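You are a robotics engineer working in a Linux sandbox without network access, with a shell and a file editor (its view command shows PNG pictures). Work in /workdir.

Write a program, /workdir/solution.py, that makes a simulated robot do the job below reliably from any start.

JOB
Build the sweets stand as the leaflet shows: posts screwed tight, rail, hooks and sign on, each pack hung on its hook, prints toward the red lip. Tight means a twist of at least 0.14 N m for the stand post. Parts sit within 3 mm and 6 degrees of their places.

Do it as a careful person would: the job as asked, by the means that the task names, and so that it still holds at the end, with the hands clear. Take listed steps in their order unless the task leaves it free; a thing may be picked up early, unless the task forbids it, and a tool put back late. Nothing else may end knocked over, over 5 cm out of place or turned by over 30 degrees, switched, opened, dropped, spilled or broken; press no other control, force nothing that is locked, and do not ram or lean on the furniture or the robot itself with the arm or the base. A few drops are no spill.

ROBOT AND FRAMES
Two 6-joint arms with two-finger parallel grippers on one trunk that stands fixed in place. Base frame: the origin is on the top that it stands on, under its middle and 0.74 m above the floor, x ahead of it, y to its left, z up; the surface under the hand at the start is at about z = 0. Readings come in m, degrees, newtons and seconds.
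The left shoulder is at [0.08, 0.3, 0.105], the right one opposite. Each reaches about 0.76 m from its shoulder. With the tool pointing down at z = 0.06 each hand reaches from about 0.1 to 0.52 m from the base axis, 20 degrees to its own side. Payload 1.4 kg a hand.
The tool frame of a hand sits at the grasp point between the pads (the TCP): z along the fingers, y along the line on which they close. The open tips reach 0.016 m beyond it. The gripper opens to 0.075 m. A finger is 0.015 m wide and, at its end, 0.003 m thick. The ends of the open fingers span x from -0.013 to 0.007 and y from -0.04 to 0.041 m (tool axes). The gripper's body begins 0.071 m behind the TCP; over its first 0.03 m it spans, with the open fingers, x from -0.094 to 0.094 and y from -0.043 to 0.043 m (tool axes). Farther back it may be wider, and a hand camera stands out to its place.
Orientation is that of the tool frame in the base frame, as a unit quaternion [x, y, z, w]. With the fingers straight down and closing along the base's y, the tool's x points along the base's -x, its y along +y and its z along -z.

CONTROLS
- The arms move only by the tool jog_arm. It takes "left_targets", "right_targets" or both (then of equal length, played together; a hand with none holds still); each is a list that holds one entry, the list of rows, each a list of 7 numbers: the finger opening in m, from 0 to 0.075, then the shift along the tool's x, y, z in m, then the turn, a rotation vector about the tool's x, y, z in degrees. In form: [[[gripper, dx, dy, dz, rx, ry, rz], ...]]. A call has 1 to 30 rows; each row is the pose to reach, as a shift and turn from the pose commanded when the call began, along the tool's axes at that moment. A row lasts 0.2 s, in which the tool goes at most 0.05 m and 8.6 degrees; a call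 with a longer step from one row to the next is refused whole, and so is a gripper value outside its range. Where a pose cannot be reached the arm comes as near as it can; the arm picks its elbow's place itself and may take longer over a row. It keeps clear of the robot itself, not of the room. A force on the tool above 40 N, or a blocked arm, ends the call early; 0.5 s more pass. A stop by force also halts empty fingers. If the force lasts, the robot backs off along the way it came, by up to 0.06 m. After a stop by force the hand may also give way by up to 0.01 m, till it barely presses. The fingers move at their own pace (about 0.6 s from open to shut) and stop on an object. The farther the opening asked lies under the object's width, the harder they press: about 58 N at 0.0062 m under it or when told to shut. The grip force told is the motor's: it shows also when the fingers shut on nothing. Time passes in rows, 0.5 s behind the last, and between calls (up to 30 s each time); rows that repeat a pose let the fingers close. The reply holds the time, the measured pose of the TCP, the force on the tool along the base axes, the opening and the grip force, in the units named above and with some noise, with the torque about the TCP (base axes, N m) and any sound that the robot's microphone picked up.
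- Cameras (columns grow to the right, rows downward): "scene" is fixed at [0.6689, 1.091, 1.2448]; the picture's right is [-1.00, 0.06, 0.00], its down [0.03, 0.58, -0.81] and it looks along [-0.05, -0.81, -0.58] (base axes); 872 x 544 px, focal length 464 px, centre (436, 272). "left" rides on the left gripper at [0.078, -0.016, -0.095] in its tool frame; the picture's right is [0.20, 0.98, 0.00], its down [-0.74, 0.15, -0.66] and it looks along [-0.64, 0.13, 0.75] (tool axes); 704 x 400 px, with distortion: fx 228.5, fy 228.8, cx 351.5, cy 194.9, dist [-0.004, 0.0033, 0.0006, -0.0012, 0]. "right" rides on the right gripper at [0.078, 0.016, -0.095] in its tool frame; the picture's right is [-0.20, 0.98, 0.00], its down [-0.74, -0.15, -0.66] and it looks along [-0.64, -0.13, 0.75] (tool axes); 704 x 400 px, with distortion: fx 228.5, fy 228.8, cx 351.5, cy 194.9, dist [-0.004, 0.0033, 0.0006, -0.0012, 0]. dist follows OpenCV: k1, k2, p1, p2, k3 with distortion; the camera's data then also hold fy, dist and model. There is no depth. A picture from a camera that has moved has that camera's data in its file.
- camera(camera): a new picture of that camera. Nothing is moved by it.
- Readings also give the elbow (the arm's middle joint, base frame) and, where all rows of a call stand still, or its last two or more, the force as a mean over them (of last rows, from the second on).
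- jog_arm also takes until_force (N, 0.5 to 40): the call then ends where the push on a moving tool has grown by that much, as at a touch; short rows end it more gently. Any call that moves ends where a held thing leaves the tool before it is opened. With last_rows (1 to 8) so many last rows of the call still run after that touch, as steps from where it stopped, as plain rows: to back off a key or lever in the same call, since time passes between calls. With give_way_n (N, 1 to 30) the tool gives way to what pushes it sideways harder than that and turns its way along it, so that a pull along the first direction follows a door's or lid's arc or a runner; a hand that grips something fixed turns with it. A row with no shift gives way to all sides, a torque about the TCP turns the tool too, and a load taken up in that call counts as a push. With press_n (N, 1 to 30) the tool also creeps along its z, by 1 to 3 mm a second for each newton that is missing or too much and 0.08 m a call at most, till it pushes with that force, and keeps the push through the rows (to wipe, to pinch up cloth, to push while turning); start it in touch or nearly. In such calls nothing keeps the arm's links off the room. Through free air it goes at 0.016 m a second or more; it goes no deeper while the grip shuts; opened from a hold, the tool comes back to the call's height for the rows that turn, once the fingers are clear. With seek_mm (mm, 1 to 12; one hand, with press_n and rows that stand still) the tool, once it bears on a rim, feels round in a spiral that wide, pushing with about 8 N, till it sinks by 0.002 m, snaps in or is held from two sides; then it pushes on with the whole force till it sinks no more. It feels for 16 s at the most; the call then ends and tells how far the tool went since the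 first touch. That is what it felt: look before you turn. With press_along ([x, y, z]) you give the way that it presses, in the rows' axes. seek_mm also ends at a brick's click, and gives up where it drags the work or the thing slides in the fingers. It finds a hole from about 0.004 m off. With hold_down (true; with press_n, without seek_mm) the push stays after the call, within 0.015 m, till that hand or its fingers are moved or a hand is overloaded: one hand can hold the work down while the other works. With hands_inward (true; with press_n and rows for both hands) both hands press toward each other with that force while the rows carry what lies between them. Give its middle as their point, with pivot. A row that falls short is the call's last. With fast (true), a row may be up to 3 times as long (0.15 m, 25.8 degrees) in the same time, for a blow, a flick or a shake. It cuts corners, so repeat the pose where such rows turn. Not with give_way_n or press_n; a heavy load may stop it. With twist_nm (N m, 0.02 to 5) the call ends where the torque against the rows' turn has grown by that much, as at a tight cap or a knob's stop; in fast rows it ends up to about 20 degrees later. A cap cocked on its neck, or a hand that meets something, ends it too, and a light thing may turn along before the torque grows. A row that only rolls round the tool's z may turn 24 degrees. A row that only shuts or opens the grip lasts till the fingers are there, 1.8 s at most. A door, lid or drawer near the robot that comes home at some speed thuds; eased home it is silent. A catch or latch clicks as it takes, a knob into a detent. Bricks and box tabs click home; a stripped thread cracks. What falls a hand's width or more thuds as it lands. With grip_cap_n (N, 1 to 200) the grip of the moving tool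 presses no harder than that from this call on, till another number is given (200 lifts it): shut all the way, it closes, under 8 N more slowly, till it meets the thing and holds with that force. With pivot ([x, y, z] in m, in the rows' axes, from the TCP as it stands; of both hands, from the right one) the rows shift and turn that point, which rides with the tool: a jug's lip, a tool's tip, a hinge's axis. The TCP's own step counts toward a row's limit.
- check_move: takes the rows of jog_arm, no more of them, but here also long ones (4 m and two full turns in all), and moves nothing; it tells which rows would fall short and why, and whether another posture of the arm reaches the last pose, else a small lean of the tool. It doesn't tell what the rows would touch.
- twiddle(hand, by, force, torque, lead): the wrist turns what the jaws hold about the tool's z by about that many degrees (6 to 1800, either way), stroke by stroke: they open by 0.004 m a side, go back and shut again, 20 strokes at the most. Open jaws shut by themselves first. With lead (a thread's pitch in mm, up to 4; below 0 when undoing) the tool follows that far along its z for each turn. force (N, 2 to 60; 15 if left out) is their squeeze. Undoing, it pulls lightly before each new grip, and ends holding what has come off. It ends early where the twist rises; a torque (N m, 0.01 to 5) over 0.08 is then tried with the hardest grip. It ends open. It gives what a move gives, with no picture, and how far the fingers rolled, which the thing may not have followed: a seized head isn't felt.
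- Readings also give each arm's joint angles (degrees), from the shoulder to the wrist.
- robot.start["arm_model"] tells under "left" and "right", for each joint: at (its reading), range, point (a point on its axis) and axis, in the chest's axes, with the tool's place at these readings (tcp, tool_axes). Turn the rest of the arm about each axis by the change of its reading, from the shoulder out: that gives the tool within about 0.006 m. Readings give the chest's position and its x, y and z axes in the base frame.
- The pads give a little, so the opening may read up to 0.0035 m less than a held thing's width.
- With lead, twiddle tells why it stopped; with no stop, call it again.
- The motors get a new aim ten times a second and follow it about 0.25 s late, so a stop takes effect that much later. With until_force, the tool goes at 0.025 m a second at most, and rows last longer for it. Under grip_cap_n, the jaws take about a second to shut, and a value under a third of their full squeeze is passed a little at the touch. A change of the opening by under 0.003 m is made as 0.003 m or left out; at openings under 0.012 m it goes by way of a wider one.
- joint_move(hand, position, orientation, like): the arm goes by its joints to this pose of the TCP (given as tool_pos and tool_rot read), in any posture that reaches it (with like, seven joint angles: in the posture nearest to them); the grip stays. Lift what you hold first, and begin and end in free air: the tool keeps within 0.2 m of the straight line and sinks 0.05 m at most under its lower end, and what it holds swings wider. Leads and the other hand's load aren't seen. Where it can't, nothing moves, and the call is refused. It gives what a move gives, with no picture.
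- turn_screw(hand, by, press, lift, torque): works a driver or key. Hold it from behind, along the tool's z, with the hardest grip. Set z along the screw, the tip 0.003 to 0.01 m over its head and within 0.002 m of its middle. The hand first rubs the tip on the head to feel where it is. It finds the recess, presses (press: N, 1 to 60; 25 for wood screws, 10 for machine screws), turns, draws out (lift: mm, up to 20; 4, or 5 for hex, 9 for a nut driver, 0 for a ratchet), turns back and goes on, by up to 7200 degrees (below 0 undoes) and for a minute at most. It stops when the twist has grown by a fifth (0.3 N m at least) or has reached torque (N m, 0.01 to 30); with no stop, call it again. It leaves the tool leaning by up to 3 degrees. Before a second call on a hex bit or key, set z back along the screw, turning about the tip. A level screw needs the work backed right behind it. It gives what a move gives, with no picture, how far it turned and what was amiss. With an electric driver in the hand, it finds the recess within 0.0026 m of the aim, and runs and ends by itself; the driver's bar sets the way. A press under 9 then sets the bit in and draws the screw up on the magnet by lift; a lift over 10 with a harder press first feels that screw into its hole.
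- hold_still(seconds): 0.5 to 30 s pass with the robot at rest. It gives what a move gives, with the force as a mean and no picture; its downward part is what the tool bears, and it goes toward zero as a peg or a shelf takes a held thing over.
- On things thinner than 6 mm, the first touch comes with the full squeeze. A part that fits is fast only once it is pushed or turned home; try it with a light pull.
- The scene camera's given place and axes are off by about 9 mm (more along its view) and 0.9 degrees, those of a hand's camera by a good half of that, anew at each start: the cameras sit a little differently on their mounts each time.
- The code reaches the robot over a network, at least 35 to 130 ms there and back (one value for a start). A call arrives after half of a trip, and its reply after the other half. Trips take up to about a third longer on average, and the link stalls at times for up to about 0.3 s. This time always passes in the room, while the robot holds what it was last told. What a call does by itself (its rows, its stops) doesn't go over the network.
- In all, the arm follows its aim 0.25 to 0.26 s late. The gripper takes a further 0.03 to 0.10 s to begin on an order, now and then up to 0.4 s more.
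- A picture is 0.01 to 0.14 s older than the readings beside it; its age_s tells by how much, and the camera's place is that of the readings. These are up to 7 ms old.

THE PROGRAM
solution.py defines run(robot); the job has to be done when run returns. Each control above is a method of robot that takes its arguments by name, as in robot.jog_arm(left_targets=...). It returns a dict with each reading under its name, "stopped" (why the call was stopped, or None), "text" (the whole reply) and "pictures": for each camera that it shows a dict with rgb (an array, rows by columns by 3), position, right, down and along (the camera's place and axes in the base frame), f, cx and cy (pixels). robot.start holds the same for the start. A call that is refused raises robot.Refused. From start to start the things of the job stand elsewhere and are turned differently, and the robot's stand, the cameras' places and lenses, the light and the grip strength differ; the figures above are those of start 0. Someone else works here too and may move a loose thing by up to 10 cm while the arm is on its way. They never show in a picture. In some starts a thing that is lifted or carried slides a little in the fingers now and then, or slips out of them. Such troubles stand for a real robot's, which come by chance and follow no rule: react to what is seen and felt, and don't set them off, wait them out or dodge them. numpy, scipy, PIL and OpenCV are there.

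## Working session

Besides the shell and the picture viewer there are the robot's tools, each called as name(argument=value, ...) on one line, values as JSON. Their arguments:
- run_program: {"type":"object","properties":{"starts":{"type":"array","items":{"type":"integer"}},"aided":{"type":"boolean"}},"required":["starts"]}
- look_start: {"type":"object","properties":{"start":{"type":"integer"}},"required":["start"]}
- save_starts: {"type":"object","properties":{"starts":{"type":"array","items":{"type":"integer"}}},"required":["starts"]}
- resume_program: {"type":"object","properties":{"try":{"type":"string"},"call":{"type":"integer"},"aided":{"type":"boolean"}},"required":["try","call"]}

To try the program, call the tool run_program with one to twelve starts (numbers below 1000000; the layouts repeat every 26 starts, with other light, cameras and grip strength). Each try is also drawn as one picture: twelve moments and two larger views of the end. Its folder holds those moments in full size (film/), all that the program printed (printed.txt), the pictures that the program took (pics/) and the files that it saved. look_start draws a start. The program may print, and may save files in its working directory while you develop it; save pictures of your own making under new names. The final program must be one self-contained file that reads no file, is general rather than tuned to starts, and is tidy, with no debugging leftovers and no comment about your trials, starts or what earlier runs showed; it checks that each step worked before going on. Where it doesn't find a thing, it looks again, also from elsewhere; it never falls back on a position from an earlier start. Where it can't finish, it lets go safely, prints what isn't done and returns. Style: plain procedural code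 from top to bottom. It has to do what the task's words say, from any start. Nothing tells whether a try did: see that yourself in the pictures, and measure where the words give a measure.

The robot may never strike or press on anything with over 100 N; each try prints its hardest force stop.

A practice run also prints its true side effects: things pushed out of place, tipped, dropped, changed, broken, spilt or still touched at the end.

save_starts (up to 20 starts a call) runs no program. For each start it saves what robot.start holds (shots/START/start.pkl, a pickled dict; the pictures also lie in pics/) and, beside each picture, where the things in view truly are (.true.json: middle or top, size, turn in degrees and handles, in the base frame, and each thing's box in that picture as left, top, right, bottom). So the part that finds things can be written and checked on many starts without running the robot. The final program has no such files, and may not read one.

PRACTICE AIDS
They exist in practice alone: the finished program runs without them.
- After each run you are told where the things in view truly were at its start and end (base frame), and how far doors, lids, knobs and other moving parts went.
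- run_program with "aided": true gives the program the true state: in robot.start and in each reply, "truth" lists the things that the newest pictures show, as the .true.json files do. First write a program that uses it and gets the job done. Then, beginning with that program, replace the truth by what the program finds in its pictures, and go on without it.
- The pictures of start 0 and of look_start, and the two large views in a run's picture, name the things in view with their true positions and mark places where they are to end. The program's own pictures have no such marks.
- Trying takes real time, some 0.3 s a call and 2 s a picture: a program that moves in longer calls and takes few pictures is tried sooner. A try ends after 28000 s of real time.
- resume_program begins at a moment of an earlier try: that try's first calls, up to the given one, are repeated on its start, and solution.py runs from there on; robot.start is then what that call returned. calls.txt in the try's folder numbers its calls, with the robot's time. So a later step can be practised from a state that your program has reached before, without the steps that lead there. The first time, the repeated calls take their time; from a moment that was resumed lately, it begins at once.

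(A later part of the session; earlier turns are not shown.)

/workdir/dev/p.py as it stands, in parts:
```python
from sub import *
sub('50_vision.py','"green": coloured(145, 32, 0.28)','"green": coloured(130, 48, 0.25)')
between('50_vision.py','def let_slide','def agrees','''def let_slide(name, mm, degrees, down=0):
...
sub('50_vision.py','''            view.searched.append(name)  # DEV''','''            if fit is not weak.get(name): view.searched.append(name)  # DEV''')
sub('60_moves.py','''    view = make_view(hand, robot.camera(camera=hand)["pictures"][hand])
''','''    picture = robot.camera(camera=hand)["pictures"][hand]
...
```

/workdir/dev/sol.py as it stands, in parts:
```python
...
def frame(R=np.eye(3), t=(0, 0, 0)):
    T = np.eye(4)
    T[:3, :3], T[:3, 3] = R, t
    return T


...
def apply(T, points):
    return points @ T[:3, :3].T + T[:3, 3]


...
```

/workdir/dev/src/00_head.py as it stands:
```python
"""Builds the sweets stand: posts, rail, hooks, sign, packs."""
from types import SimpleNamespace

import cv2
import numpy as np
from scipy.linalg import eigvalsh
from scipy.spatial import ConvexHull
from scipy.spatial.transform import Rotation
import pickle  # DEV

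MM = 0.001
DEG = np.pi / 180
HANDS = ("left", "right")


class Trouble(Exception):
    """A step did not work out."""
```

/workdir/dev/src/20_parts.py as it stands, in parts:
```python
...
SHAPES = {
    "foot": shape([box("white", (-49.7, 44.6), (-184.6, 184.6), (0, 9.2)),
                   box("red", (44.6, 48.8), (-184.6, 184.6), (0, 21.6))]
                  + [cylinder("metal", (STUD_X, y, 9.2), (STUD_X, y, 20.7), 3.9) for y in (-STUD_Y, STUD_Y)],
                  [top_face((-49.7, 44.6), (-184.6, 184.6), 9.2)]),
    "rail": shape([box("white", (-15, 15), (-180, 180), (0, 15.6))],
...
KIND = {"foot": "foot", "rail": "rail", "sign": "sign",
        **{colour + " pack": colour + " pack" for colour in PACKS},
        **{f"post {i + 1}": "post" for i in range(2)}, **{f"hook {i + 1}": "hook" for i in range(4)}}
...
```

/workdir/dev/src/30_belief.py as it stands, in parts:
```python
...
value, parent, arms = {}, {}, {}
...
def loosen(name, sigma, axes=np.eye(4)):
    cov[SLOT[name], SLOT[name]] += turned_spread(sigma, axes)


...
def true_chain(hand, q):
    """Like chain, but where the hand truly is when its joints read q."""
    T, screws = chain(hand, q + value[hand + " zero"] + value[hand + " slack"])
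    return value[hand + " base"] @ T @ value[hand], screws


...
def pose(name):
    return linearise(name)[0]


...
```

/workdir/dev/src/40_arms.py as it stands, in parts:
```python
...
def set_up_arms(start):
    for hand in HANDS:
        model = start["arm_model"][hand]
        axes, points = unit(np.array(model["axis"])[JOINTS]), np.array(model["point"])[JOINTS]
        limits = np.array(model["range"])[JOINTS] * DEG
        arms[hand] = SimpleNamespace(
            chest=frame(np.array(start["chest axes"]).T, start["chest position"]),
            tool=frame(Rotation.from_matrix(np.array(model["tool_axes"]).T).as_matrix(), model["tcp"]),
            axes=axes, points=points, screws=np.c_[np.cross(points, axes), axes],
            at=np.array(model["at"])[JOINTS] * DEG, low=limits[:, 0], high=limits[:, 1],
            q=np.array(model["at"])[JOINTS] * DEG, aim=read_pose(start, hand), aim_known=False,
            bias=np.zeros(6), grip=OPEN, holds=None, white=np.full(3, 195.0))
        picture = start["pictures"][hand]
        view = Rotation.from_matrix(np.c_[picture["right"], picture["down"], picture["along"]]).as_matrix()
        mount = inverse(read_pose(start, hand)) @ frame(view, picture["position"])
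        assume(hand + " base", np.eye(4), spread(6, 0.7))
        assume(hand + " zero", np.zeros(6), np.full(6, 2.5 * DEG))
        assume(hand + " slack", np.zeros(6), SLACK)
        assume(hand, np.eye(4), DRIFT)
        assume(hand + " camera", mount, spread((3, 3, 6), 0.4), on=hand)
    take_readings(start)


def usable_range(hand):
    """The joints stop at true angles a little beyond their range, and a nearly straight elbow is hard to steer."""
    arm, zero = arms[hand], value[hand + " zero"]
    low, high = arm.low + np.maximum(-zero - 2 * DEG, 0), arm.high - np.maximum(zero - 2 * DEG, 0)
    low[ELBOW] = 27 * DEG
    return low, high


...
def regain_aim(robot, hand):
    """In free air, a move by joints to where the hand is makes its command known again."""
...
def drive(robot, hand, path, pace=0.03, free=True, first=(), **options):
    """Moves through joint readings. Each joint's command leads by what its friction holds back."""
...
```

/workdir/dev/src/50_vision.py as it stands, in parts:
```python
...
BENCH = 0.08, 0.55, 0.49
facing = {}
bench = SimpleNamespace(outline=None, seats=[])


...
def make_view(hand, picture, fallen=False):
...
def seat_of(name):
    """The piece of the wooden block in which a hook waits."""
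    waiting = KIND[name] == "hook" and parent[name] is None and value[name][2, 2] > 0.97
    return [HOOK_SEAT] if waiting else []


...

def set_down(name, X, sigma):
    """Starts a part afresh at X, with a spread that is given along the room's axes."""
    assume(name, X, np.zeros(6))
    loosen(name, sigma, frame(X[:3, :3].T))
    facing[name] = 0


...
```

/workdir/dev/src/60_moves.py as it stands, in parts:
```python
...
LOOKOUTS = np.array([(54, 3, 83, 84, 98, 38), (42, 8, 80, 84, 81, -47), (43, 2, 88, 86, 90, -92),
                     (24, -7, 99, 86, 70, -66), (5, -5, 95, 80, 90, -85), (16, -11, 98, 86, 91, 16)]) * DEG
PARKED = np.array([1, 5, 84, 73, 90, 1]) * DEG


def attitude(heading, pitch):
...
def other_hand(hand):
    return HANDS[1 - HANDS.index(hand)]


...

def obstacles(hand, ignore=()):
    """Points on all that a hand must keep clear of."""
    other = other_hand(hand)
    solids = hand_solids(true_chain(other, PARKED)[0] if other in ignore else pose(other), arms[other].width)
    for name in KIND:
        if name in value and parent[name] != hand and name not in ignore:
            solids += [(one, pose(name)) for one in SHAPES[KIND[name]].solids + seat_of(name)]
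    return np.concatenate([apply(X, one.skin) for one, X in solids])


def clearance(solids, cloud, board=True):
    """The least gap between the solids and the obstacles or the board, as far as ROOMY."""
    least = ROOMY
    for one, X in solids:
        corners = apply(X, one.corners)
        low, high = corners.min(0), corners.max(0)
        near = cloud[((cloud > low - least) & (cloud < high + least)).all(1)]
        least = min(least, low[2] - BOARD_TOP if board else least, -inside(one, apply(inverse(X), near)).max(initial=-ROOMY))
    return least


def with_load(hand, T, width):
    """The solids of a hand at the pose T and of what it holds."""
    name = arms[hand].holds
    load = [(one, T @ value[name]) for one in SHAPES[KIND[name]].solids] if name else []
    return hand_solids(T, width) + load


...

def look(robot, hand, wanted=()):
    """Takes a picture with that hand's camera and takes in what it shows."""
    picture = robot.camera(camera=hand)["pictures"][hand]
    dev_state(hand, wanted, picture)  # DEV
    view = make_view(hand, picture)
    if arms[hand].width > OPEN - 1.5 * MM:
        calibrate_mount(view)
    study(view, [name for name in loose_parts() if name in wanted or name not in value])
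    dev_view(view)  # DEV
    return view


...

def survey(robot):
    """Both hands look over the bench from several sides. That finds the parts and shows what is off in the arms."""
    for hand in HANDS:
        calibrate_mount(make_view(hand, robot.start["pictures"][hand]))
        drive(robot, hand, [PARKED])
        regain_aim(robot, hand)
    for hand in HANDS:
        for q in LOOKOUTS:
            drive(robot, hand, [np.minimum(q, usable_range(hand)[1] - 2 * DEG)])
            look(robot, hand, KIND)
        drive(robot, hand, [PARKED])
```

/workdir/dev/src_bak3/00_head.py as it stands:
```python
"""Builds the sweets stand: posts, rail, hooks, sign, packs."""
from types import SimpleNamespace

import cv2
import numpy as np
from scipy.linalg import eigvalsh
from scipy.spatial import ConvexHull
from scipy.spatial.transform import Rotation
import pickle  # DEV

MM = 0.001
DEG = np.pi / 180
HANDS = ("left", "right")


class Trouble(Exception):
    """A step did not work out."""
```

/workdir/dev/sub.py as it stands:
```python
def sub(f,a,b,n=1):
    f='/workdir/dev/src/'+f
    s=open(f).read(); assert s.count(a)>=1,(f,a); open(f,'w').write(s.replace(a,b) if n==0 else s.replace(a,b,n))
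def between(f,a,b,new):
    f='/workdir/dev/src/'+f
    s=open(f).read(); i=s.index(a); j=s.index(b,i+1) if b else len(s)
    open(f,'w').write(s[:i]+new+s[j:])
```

```bash
cd /workdir/runs; grep -l "fot:0.00/0 ral:0.02" 040_start*/log.txt; f=$(grep -l "fot:0.00/0 ral:0.02" 040_start*/log.txt); sed -n '/^\[36[0-9]\]/,/^\[42[0-9]\]/p' $f | cut -c1-330 | head -70
```

```text
040_start23/log.txt
[360] o82 l fot:0.99/3 ral:0.98/2 sin:0.90/1 red:0.57/0 po2:0.79/0 ho1:1.00/1 ho2:0.95/0 ho3:0.96/0 ho4:1.00/0 | yel:0.40/2
[360] inhand hook 3 (3.5 -0.1 27.7 -122.8 -121.0 10.7) [('display h', [0.224, 0.083, 0.162], 89.0, 1)]
[361] off [[0.3, -0.4, 0.9]] (0.3 -0.4 0.9 -0.2 -0.1 0.2)
[362] o83 l fot:0.99/1 ral:0.94/0 sin:0.90/1 red:0.92/0 po2:1.00/0 ho1:1.00/0 ho2:1.00/0 ho3:0.94/0 ho4:1.00/0 | yel:0.31/1
[362] inhand hook 3 (3.6 -0.1 27.7 -122.8 -121.0 10.7) [('display h', [0.225, 0.082, 0.152], 90.0, 1)]
[362] off [[0.1, -0.3, 0.9]] (0.1 -0.3 0.9 -0.1 0.0 0.2)
[363] ease 13 [[-0.0, 0.2, 13.7]] [ 1.5 -1.8  1.5]
[364] ease 10 [[0.2, 0.4, 8.7]] [1.2 0.8 1.5]
[365] ease 6 [[0.2, 0.2, 6.2]] [ 1.5 -1.7  1.8]
[366] ease 1.5 [[0.5, 0.0, 2.2]] [ 1.8 -0.8  2.1]
[369] o84 l fot:1.00/3 ral:0.83/0 sin:0.96/1 red:0.81/1 po2:0.95/0 ho1:1.00/0 ho2:1.00/0 ho3:1.00/2 ho4:1.00/0 | yel:0.25/2
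[369] SEEN hook 3 (0.4 0.2 -0.2 -0.0 0.3 0.4) +- (0.2 0.4 0.6 0.3 0.4 0.6)
[369] CHECKPOINT step7
[369] FETCH sign right (-11.7 -4.3 49.5 -116.4 116.4 20.5) pitch 20
[376] o85 r sin:0.88/4 po2:0.86/3 ho3:0.83/1 | fot:0.54/9 ho2:0.39/0
[379] o86 r fot:0.66/8 sin:0.89/1 po2:0.87/0 ho2:0.56/0 ho3:0.72/1 |
[381] o87 r fot:0.69/3 sin:0.94/0 po2:0.83/0 ho2:0.81/0 ho3:0.63/2 |
[383] grasp off (-0.3 0.0 0.5 -0.2 -0.1 -0.0)
[384] jog_arm {'grip_cap_n': 200} None {'time': 632.7, 'head pan, tilt': [1.8, 49.1]}
[384] width 0.0026
[386] o88 r sin:0.98/1 po2:0.87/2 ho2:0.69/1 ho3:0.63/1 *fot:1.00/1 |
[386] inhand sign (13.4 -11.9 46.8 116.7 -115.9 -20.7) [('header si', [0.398, -0.036, 0.062], 91.0, 1)]
[391] o89 r sin:1.00/1 pur:0.74/2 yel:0.90/0 red:0.85/0 | fot:0.00/0 ral:0.02/0 po2:0.00/0 ho2:0.02/0 ho4:0.03/0
[391] inhand sign (13.3 -11.9 46.7 116.8 -115.8 -20.8) [('header si', [0.462, 0.0, 0.166], -76.0, 27)]
[392] off [[-44.9, -1.1, -61.3], [29.5, 15.7, 11.6]] (-7.7 7.3 -24.9 -15.1 20.9 10.6)
[393] off [[-42.9, -2.3, -61.7], [34.4, 15.2, 10.8]] (-4.2 6.5 -25.5 -15.1 20.4 11.2)
[394] off [[-44.3, -3.5, -59.0], [32.0, 14.2, 15.3]] (-6.1 5.3 -21.8 -15.5 20.8 10.9)
[395] off [[-42.4, -2.2, -61.6], [34.6, 15.5, 12.4]] (-3.9 6.7 -24.6 -15.4 20.4 11.1)
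[396] off [[-42.3, -3.0, -62.7], [34.3, 14.7, 11.4]] (-4.0 5.8 -25.7 -15.4 20.4 11.1)
[397] SLID sign (np.float64(0.8694160466425574), np.float64(0.9054054054054054)) 0.9782160753958118 0.9859154929577465 (0.0 0.6 -2.1 0.1 -0.1 -0.1)
[397] o90 r sin:0.98/0 pur:0.72/2 yel:1.00/0 red:0.89/2 | fot:0.00/0 ral:0.04/0 ho2:0.07/0 ho4:0.01/0
[397] inhand sign (13.5 -11.9 48.8 117.0 -115.9 -20.9) [('header si', [0.462, 0.002, 0.15], -77.0, 25)]
[397] off [[-42.4, -3.4, -64.5], [33.4, 14.0, 9.2]] (-4.5 5.3 -27.6 -15.3 20.3 10.9)
[398] off [[-43.5, -1.1, -58.9], [31.8, 15.9, 13.6]] (-5.9 7.4 -22.7 -15.1 20.9 10.8)
[399] off [[-43.1, -3.6, -61.2], [33.2, 14.0, 12.7]] (-4.9 5.2 -24.2 -15.4 20.5 11.0)
[400] off [[-43.8, -3.6, -58.4], [31.3, 14.0, 16.8]] (-6.2 5.2 -20.8 -15.6 21.1 10.7)
[401] off [[-41.9, -1.4, -66.8], [34.1, 15.7, 5.4]] (-3.9 7.1 -30.7 -14.9 19.6 11.1)
[402] off [[-43.6, -3.7, -55.4], [32.8, 14.2, 19.9]] (-5.4 5.3 -17.7 -15.7 21.4 10.9)
[403] o91 r sin:1.00/0 pur:0.75/1 yel:0.90/0 red:0.85/0 | fot:0.00/0 ral:0.02/0 po2:0.00/0 ho2:0.07/0 ho4:0.04/0
[403] inhand sign (13.5 -11.9 48.8 117.0 -115.8 -20.9) [('header si', [0.463, 0.001, 0.159], -77.0, 26)]
[403] off [[-43.7, -3.6, -55.1], [32.9, 14.3, 20.2]] (-5.4 5.3 -17.4 -15.7 21.3 10.9)
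[404] off [[-42.8, -0.4, -61.3], [32.0, 16.3, 10.3]] (-5.4 8.0 -25.5 -14.9 20.3 10.8)
[405] off [[-42.6, -3.5, -60.0], [33.6, 13.8, 12.6]] (-4.5 5.1 -23.7 -15.1 20.6 11.0)
[406] off [[-44.4, -2.4, -61.5], [31.2, 14.8, 11.6]] (-6.6 6.2 -24.9 -15.2 20.7 10.9)
[407] off [[-41.7, -2.7, -59.9], [34.3, 14.6, 12.9]] (-3.7 6.0 -23.5 -15.1 20.4 11.0)
[408] off [[-44.3, -2.9, -63.1], [31.1, 14.3, 10.3]] (-6.6 5.7 -26.4 -15.2 20.5 10.8)
[409] o92 r sin:1.00/0 pur:0.75/2 yel:1.00/0 red:0.88/1 | fot:0.00/0 ral:0.07/0 ho2:0.01/0 ho4:0.01/0
[409] inhand sign (13.6 -11.9 48.7 117.0 -115.8 -21.0) [('header si', [0.464, 0.002, 0.151], -77.0, 25)]
[409] off [[-44.4, -3.6, -63.2], [31.1, 13.7, 10.4]] (-6.6 5.0 -26.4 -15.3 20.5 10.8)
[410] off [[-42.9, -2.0, -62.3], [32.5, 15.0, 10.4]] (-5.2 6.5 -25.9 -15.1 20.5 10.8)
[411] off [[-43.6, -0.6, -59.8], [30.7, 16.2, 12.7]] (-6.4 7.8 -23.5 -15.0 20.5 10.7)
[412] off [[-44.0, -4.7, -60.2], [33.0, 12.9, 13.0]] (-5.5 4.1 -23.6 -15.3 20.6 11.1)
[413] off [[-43.1, -2.2, -61.6], [31.2, 14.9, 12.6]] (-6.0 6.4 -24.5 -15.4 20.6 10.6)
[414] off [[-44.0, -4.8, -59.2], [33.7, 13.1, 14.7]] (-5.2 4.1 -22.3 -15.4 20.8 11.2)
[415] o93 r sin:1.00/0 pur:0.78/1 yel:0.89/0 red:0.93/0 *fot:0.76/2 | fot:0.00/0 ral:0.02/0 po2:0.00/0 ho2:0.01/0 ho4:0.02/0
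[415] inhand sign (13.5 -11.9 48.6 116.9 -115.9 -21.0) [('header si', [0.463, 0.002, 0.154], -76.0, 25)]
[415] off [[312.7, -277.4, -58.7], [238.5, 365.6, 15.0]] (275.6 44.1 -21.9 30.7 22.5 -165.2)
[417] off [[-1.3, 0.5, 0.4], [-2.9, 0.5, -1.0]] (-2.1 0.5 -0.3 0.3 0.5 -0.3)
[418] off [[0.5, 0.2, -0.7], [0.3, 0.2, -0.7]] (0.4 0.2 -0.7 0.0 0.0 -0.0)
[419] o94 r fot:0.92/3 ral:0.72/1 sin:0.93/0 ho4:0.97/1 | po2:0.47/1 ho2:0.26/1 ho3:0.41/0
[419] inhand sign (13.5 -11.9 48.6 117.0 -115.9 -21.0) [('header si', [0.196, -0.035, 0.18], 90.0, 0)]
[419] off [[-0.3, 0.9, -1.2], [-0.3, 0.9, -0.8]] (-0.3 0.9 -1.0 -0.1 0.0 0.0)
[419] CHECKPOINT oversign
[420] ease 16 [[0.8, 0.3, 16.7], [-0.1, 0.3, 16.1]] [1.1 1.9 0.5]
```

```bash
cd /workdir/dev
cat > /tmp/e1.py <<'E'
import sys; sys.path.insert(0,'/workdir/dev')
from sub import *
sub('00_head.py','from scipy.spatial import ConvexHull','from scipy.spatial import ConvexHull, KDTree')
sub('40_arms.py','holds=None, white','holds=None, grasp=None, white')
sub('50_vision.py','facing = {}\nbench = SimpleNamespace(outline=None, seats=[])\n','facing = {}\n')
sub('50_vision.py','''    loosen(name, sigma, frame(X[:3, :3].T))
    facing[name] = 0
''','''    loosen(name, sigma, frame(X[:3, :3].T))
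''')
sub('50_vision.py','''        set_down(name, X, sigma)
    return fit
''','''        set_down(name, X, sigma)
        facing[name] = 0
    return fit
''')
sub('60_moves.py','''PARKED = np.array([1, 5, 84, 73, 90, 1]) * DEG
''','''PARKED = np.array([1, 5, 84, 73, 90, 1]) * DEG
bench = SimpleNamespace(border=None, seats=[])
''')
between('60_moves.py','def obstacles(','def clearance(','''def on_bench(ignore):
    """The solids of the parts that no hand holds and of the hooks' block, each with its pose."""
    return bench.seats + [(one, pose(name)) for name in KIND if name in value and parent[name] not in HANDS
                          and name not in ignore for one in SHAPES[KIND[name]].solids + seat_of(name)]


def skin_of(solids):
    return np.concatenate([apply(X, one.skin) for one, X in solids])


def obstacles(hand, ignore=()):
    """Points on all that a hand must keep clear of. An ignored other hand counts as parked."""
    other = other_hand(hand)
    T = true_chain(other, PARKED)[0] if other in ignore else pose(other)
    return skin_of(with_load(other, T, arms[other].width) + on_bench(ignore))


''')
sub('60_moves.py','def look(robot, hand, wanted=()):','def look(robot, hand, wanted=(), fallen=True):')
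sub('60_moves.py','view = make_view(hand, picture)','view = make_view(hand, picture, fallen)')
between('60_moves.py','def survey(',None,'''def survey(robot):
    """Both hands look over the bench from several sides. That finds the parts and shows what is off in the arms."""
    for hand in HANDS:
        drive(robot, hand, [PARKED])
        regain_aim(robot, hand)
    for hand in HANDS:
        for q in LOOKOUTS:
            drive(robot, hand, [np.minimum(q, usable_range(hand)[1] - 2 * DEG)])
            look(robot, hand, KIND, fallen=False)
        drive(robot, hand, [PARKED])
    if "foot" not in value:
        raise Trouble("the foot is nowhere to be seen")
    bench.border = ConvexHull(skin_of(on_bench([]))[:, :2]).equations
''')
E
python /tmp/e1.py; grep -n "HANDLING\|how\.\|grips(" src/*.py | cut -c1-170
```

```text
src/70_handling.py:13:HANDLING = {"post": handling([(0, 0, 72)], [attitude(heading, 0) for heading in range(0, 360, 30)], 26, 48),
src/70_handling.py:48:    how, options = HANDLING[KIND[names[0]]], []
src/70_handling.py:51:        for grasp in how.grasps:
src/70_handling.py:52:            here, name = max((merit(hand, pose(name) @ grasp, how.opening, clouds[name], HOVER)
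src/70_handling.py:55:            options += [(here * merit(hand, pose("foot") @ place @ grasp, how.opening, clouds[name], lift),
src/70_handling.py:101:def grips(hand, name):
src/70_handling.py:102:    return -2 * MM < HANDLING[KIND[name]].width - arms[hand].width < min(4 * MM, HANDLING[KIND[name]].width - MM)
src/70_handling.py:107:    how = HANDLING[KIND[name]]
src/70_handling.py:108:    set_grip(robot, hand, how.opening)
src/70_handling.py:120:    set_grip(robot, hand, 0, grip_cap_n=how.squeeze)
src/70_handling.py:122:    if not grips(hand, name):
src/70_handling.py:123:        set_grip(robot, hand, how.opening)
src/70_handling.py:140:    if name and not grips(hand, name):
src/70_handling.py:237:    set_grip(robot, hand, HANDLING[KIND[name]].opening)
src/80_job.py:66:    axis = pose("foot") @ stud @ shift(z=HANDLING["post"].grasps[0][2, 3] + 2 * MM)
src/80_job.py:81:        if not grips(hand, name):
src/80_job.py:82:            set_grip(robot, hand, HANDLING["post"].opening)
src/80_job.py:87:        set_grip(robot, hand, HANDLING["post"].opening)
src/80_job.py:93:    how = HANDLING[KIND[name]]
src/80_job.py:95:    best, hand, grasp = max(((merit(hand, pose(name) @ grasp, how.opening, clouds[hand], 5 * MM), hand, grasp)
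src/80_job.py:96:                             for hand in HANDS for grasp in how.grasps), key=lambda option: option[0])
src/80_job.py:100:    set_grip(robot, hand, how.opening)
src/80_job.py:182:        set_grip(robot, hand, HANDLING["hook"].opening)
src/80_job.py:220:        if arms[hand].holds and not grips(hand, arms[hand].holds):
```

```bash
cd /workdir/dev; python -c "
import pickle,numpy as np
np.set_printoptions(precision=3,suppress=True)
s=pickle.load(open('/workdir/shots/0/start.pkl','rb'))
m=s['arm_model']['right']
for k in m: print(k, np.array(m[k]))
"; ls ../runs/040_start26/film | head -20; python -c "
import cv2,glob
f=sorted(glob.glob('/workdir/runs/040_start26/film/*'))
cv2.imwrite('/workdir/v/a.png',cv2.imread(f[-3]))"
```

```text
at [ 0.45 25.57  0.   74.06 81.16 89.54 -0.06]
range [[-148.  173.]
 [ -88.  118.]
 [   0.    0.]
 [   2.  175.]
 [ -88.   88.]
 [   2.  178.]
 [-118.  118.]]
point [[ 0.06  -0.3   -0.041]
 [ 0.08  -0.3    0.   ]
 [ 0.08  -0.3    0.   ]
 [ 0.194 -0.299  0.238]
 [ 0.446 -0.297  0.256]
 [ 0.484 -0.297  0.182]
 [ 0.444 -0.297  0.147]]
axis [[ 0.     0.     1.   ]
 [-0.008  1.     0.   ]
 [ 0.     0.     0.   ]
 [-0.008  1.     0.   ]
 [-0.008  1.     0.   ]
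 [-1.    -0.008  0.014]
 [-0.014  0.008 -1.   ]]
slides [False False False False False False False]
tcp [ 0.398 -0.296  0.017]
tool_axes [[-1.    -0.009  0.014]
 [-0.009  1.     0.008]
 [-0.014  0.008 -1.   ]]
00_0s.png
01_38s.png
02_64s.png
03_102s.png
04_151s.png
05_223s.png
06_277s.png
07_386s.png
08_540s.png
09_709s.png
10_788s.png
11_891s.png
```

View /workdir/v/a.png

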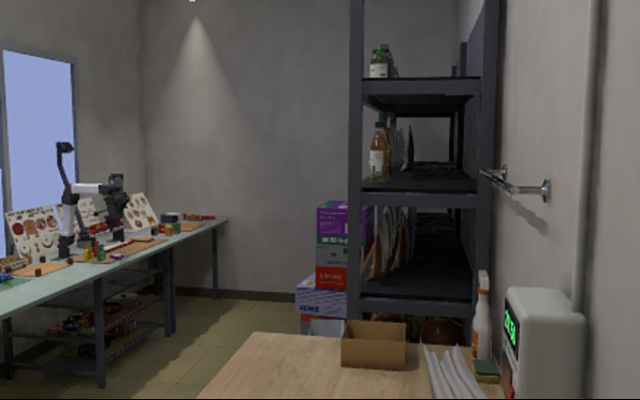

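```bash
cd /workdir/dev; python -c "
import pickle,numpy as np,glob
np.set_printoptions(precision=0,suppress=True)
for f in sorted(glob.glob('../runs/040_start*/moves.pkl')):
    m=pickle.load(open(f,'rb'))
    q=np.array([x[7] for x in m])*180/np.pi
    print(f[8:20], q.min(0), q.max(0))
"; python -c "
import json
d=json.load(open('/workdir/shots/0/pics/000_scene.true.json'))
for t in (d if isinstance(d,list) else d.get('things',d)): print(t['name'],t.get('centre'),t.get('size'))
" | head -40
```

```text
040_start17/ [ -14.  -36.   26.   53.   60. -108.] [ 72.  43. 136.  88.  98.  73.]
040_start18/ [ -10.  -37.   24.   52.   64. -101.] [ 73.  41. 136.  88.  98.  69.]
040_start19/ [-11. -39.  25.  50.  64. -99.] [ 72.  44. 137.  87.  98.  72.]
040_start20/ [ -14.  -34.   29.   50.   61. -107.] [ 70.  42. 134.  88.  98.  71.]
040_start21/ [ -11.  -37.   25.   52.   63. -101.] [ 72.  40. 136.  88.  98.  71.]
040_start22/ [  -2.  -36.   31.   50.   63. -106.] [ 70.  40. 135.  88.  98.  70.]
040_start23/ [ -15.  -38.   27.   50.   61. -106.] [ 74.  43. 136.  88. 103. 117.]
040_start24/ [ -10.  -39.   26.   50.   64. -102.] [ 69.  42. 134.  88.  98.  68.]
040_start25/ [ -11.  -39.   24.   49.   64. -103.] [ 74.  42. 137.  87.  98.  71.]
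040_start26/ [ -1. -41.  26.  48.  62. -97.] [ 70.  41. 135.  87.  98.  72.]
040_start27/ [ -14.  -36.   26.   51.   60. -106.] [ 72.  44. 137.  89.  98.  70.]
040_start28/ [ -11.  -39.   19.   50.   62. -103.] [ 75.  45. 138.  88.  98.  72.]
hook rail [0.325, -0.034, 0.016] [0.36, 0.03, 0.016]
header sign [0.4, -0.034, 0.037] [0.356, 0.026, 0.058]
display hook [0.362, 0.211, 0.028] [0.018, 0.072, 0.033]
haw flakes pack [0.27, -0.279, 0.056] [0.05, 0.02, 0.095]
display hook [0.362, 0.266, 0.028] [0.018, 0.072, 0.033]
mint drops pack [0.355, -0.369, 0.056] [0.05, 0.02, 0.095]
display hook [0.277, 0.211, 0.028] [0.018, 0.072, 0.033]
ginger candy pack [0.27, -0.369, 0.056] [0.05, 0.02, 0.095]
display hook [0.277, 0.266, 0.028] [0.018, 0.072, 0.033]
plum candy pack [0.355, -0.279, 0.056] [0.05, 0.02, 0.095]
stand post [0.17, -0.279, 0.072] [0.026, 0.026, 0.128]
stand post [0.17, 0.211, 0.072] [0.026, 0.026, 0.128]
hook block [0.293, 0.238, 0.017] [0.091, 0.125, 0.018]
spice box [0.355, 0.517, 0.035] [0.062, 0.04, 0.07]
sesame paste jar [0.235, 0.52, 0.033] [0.052, 0.052, 0.066]
sweets stand board [0.285, -0.034, 0.004] [0.76, 0.3, 0.008]
```

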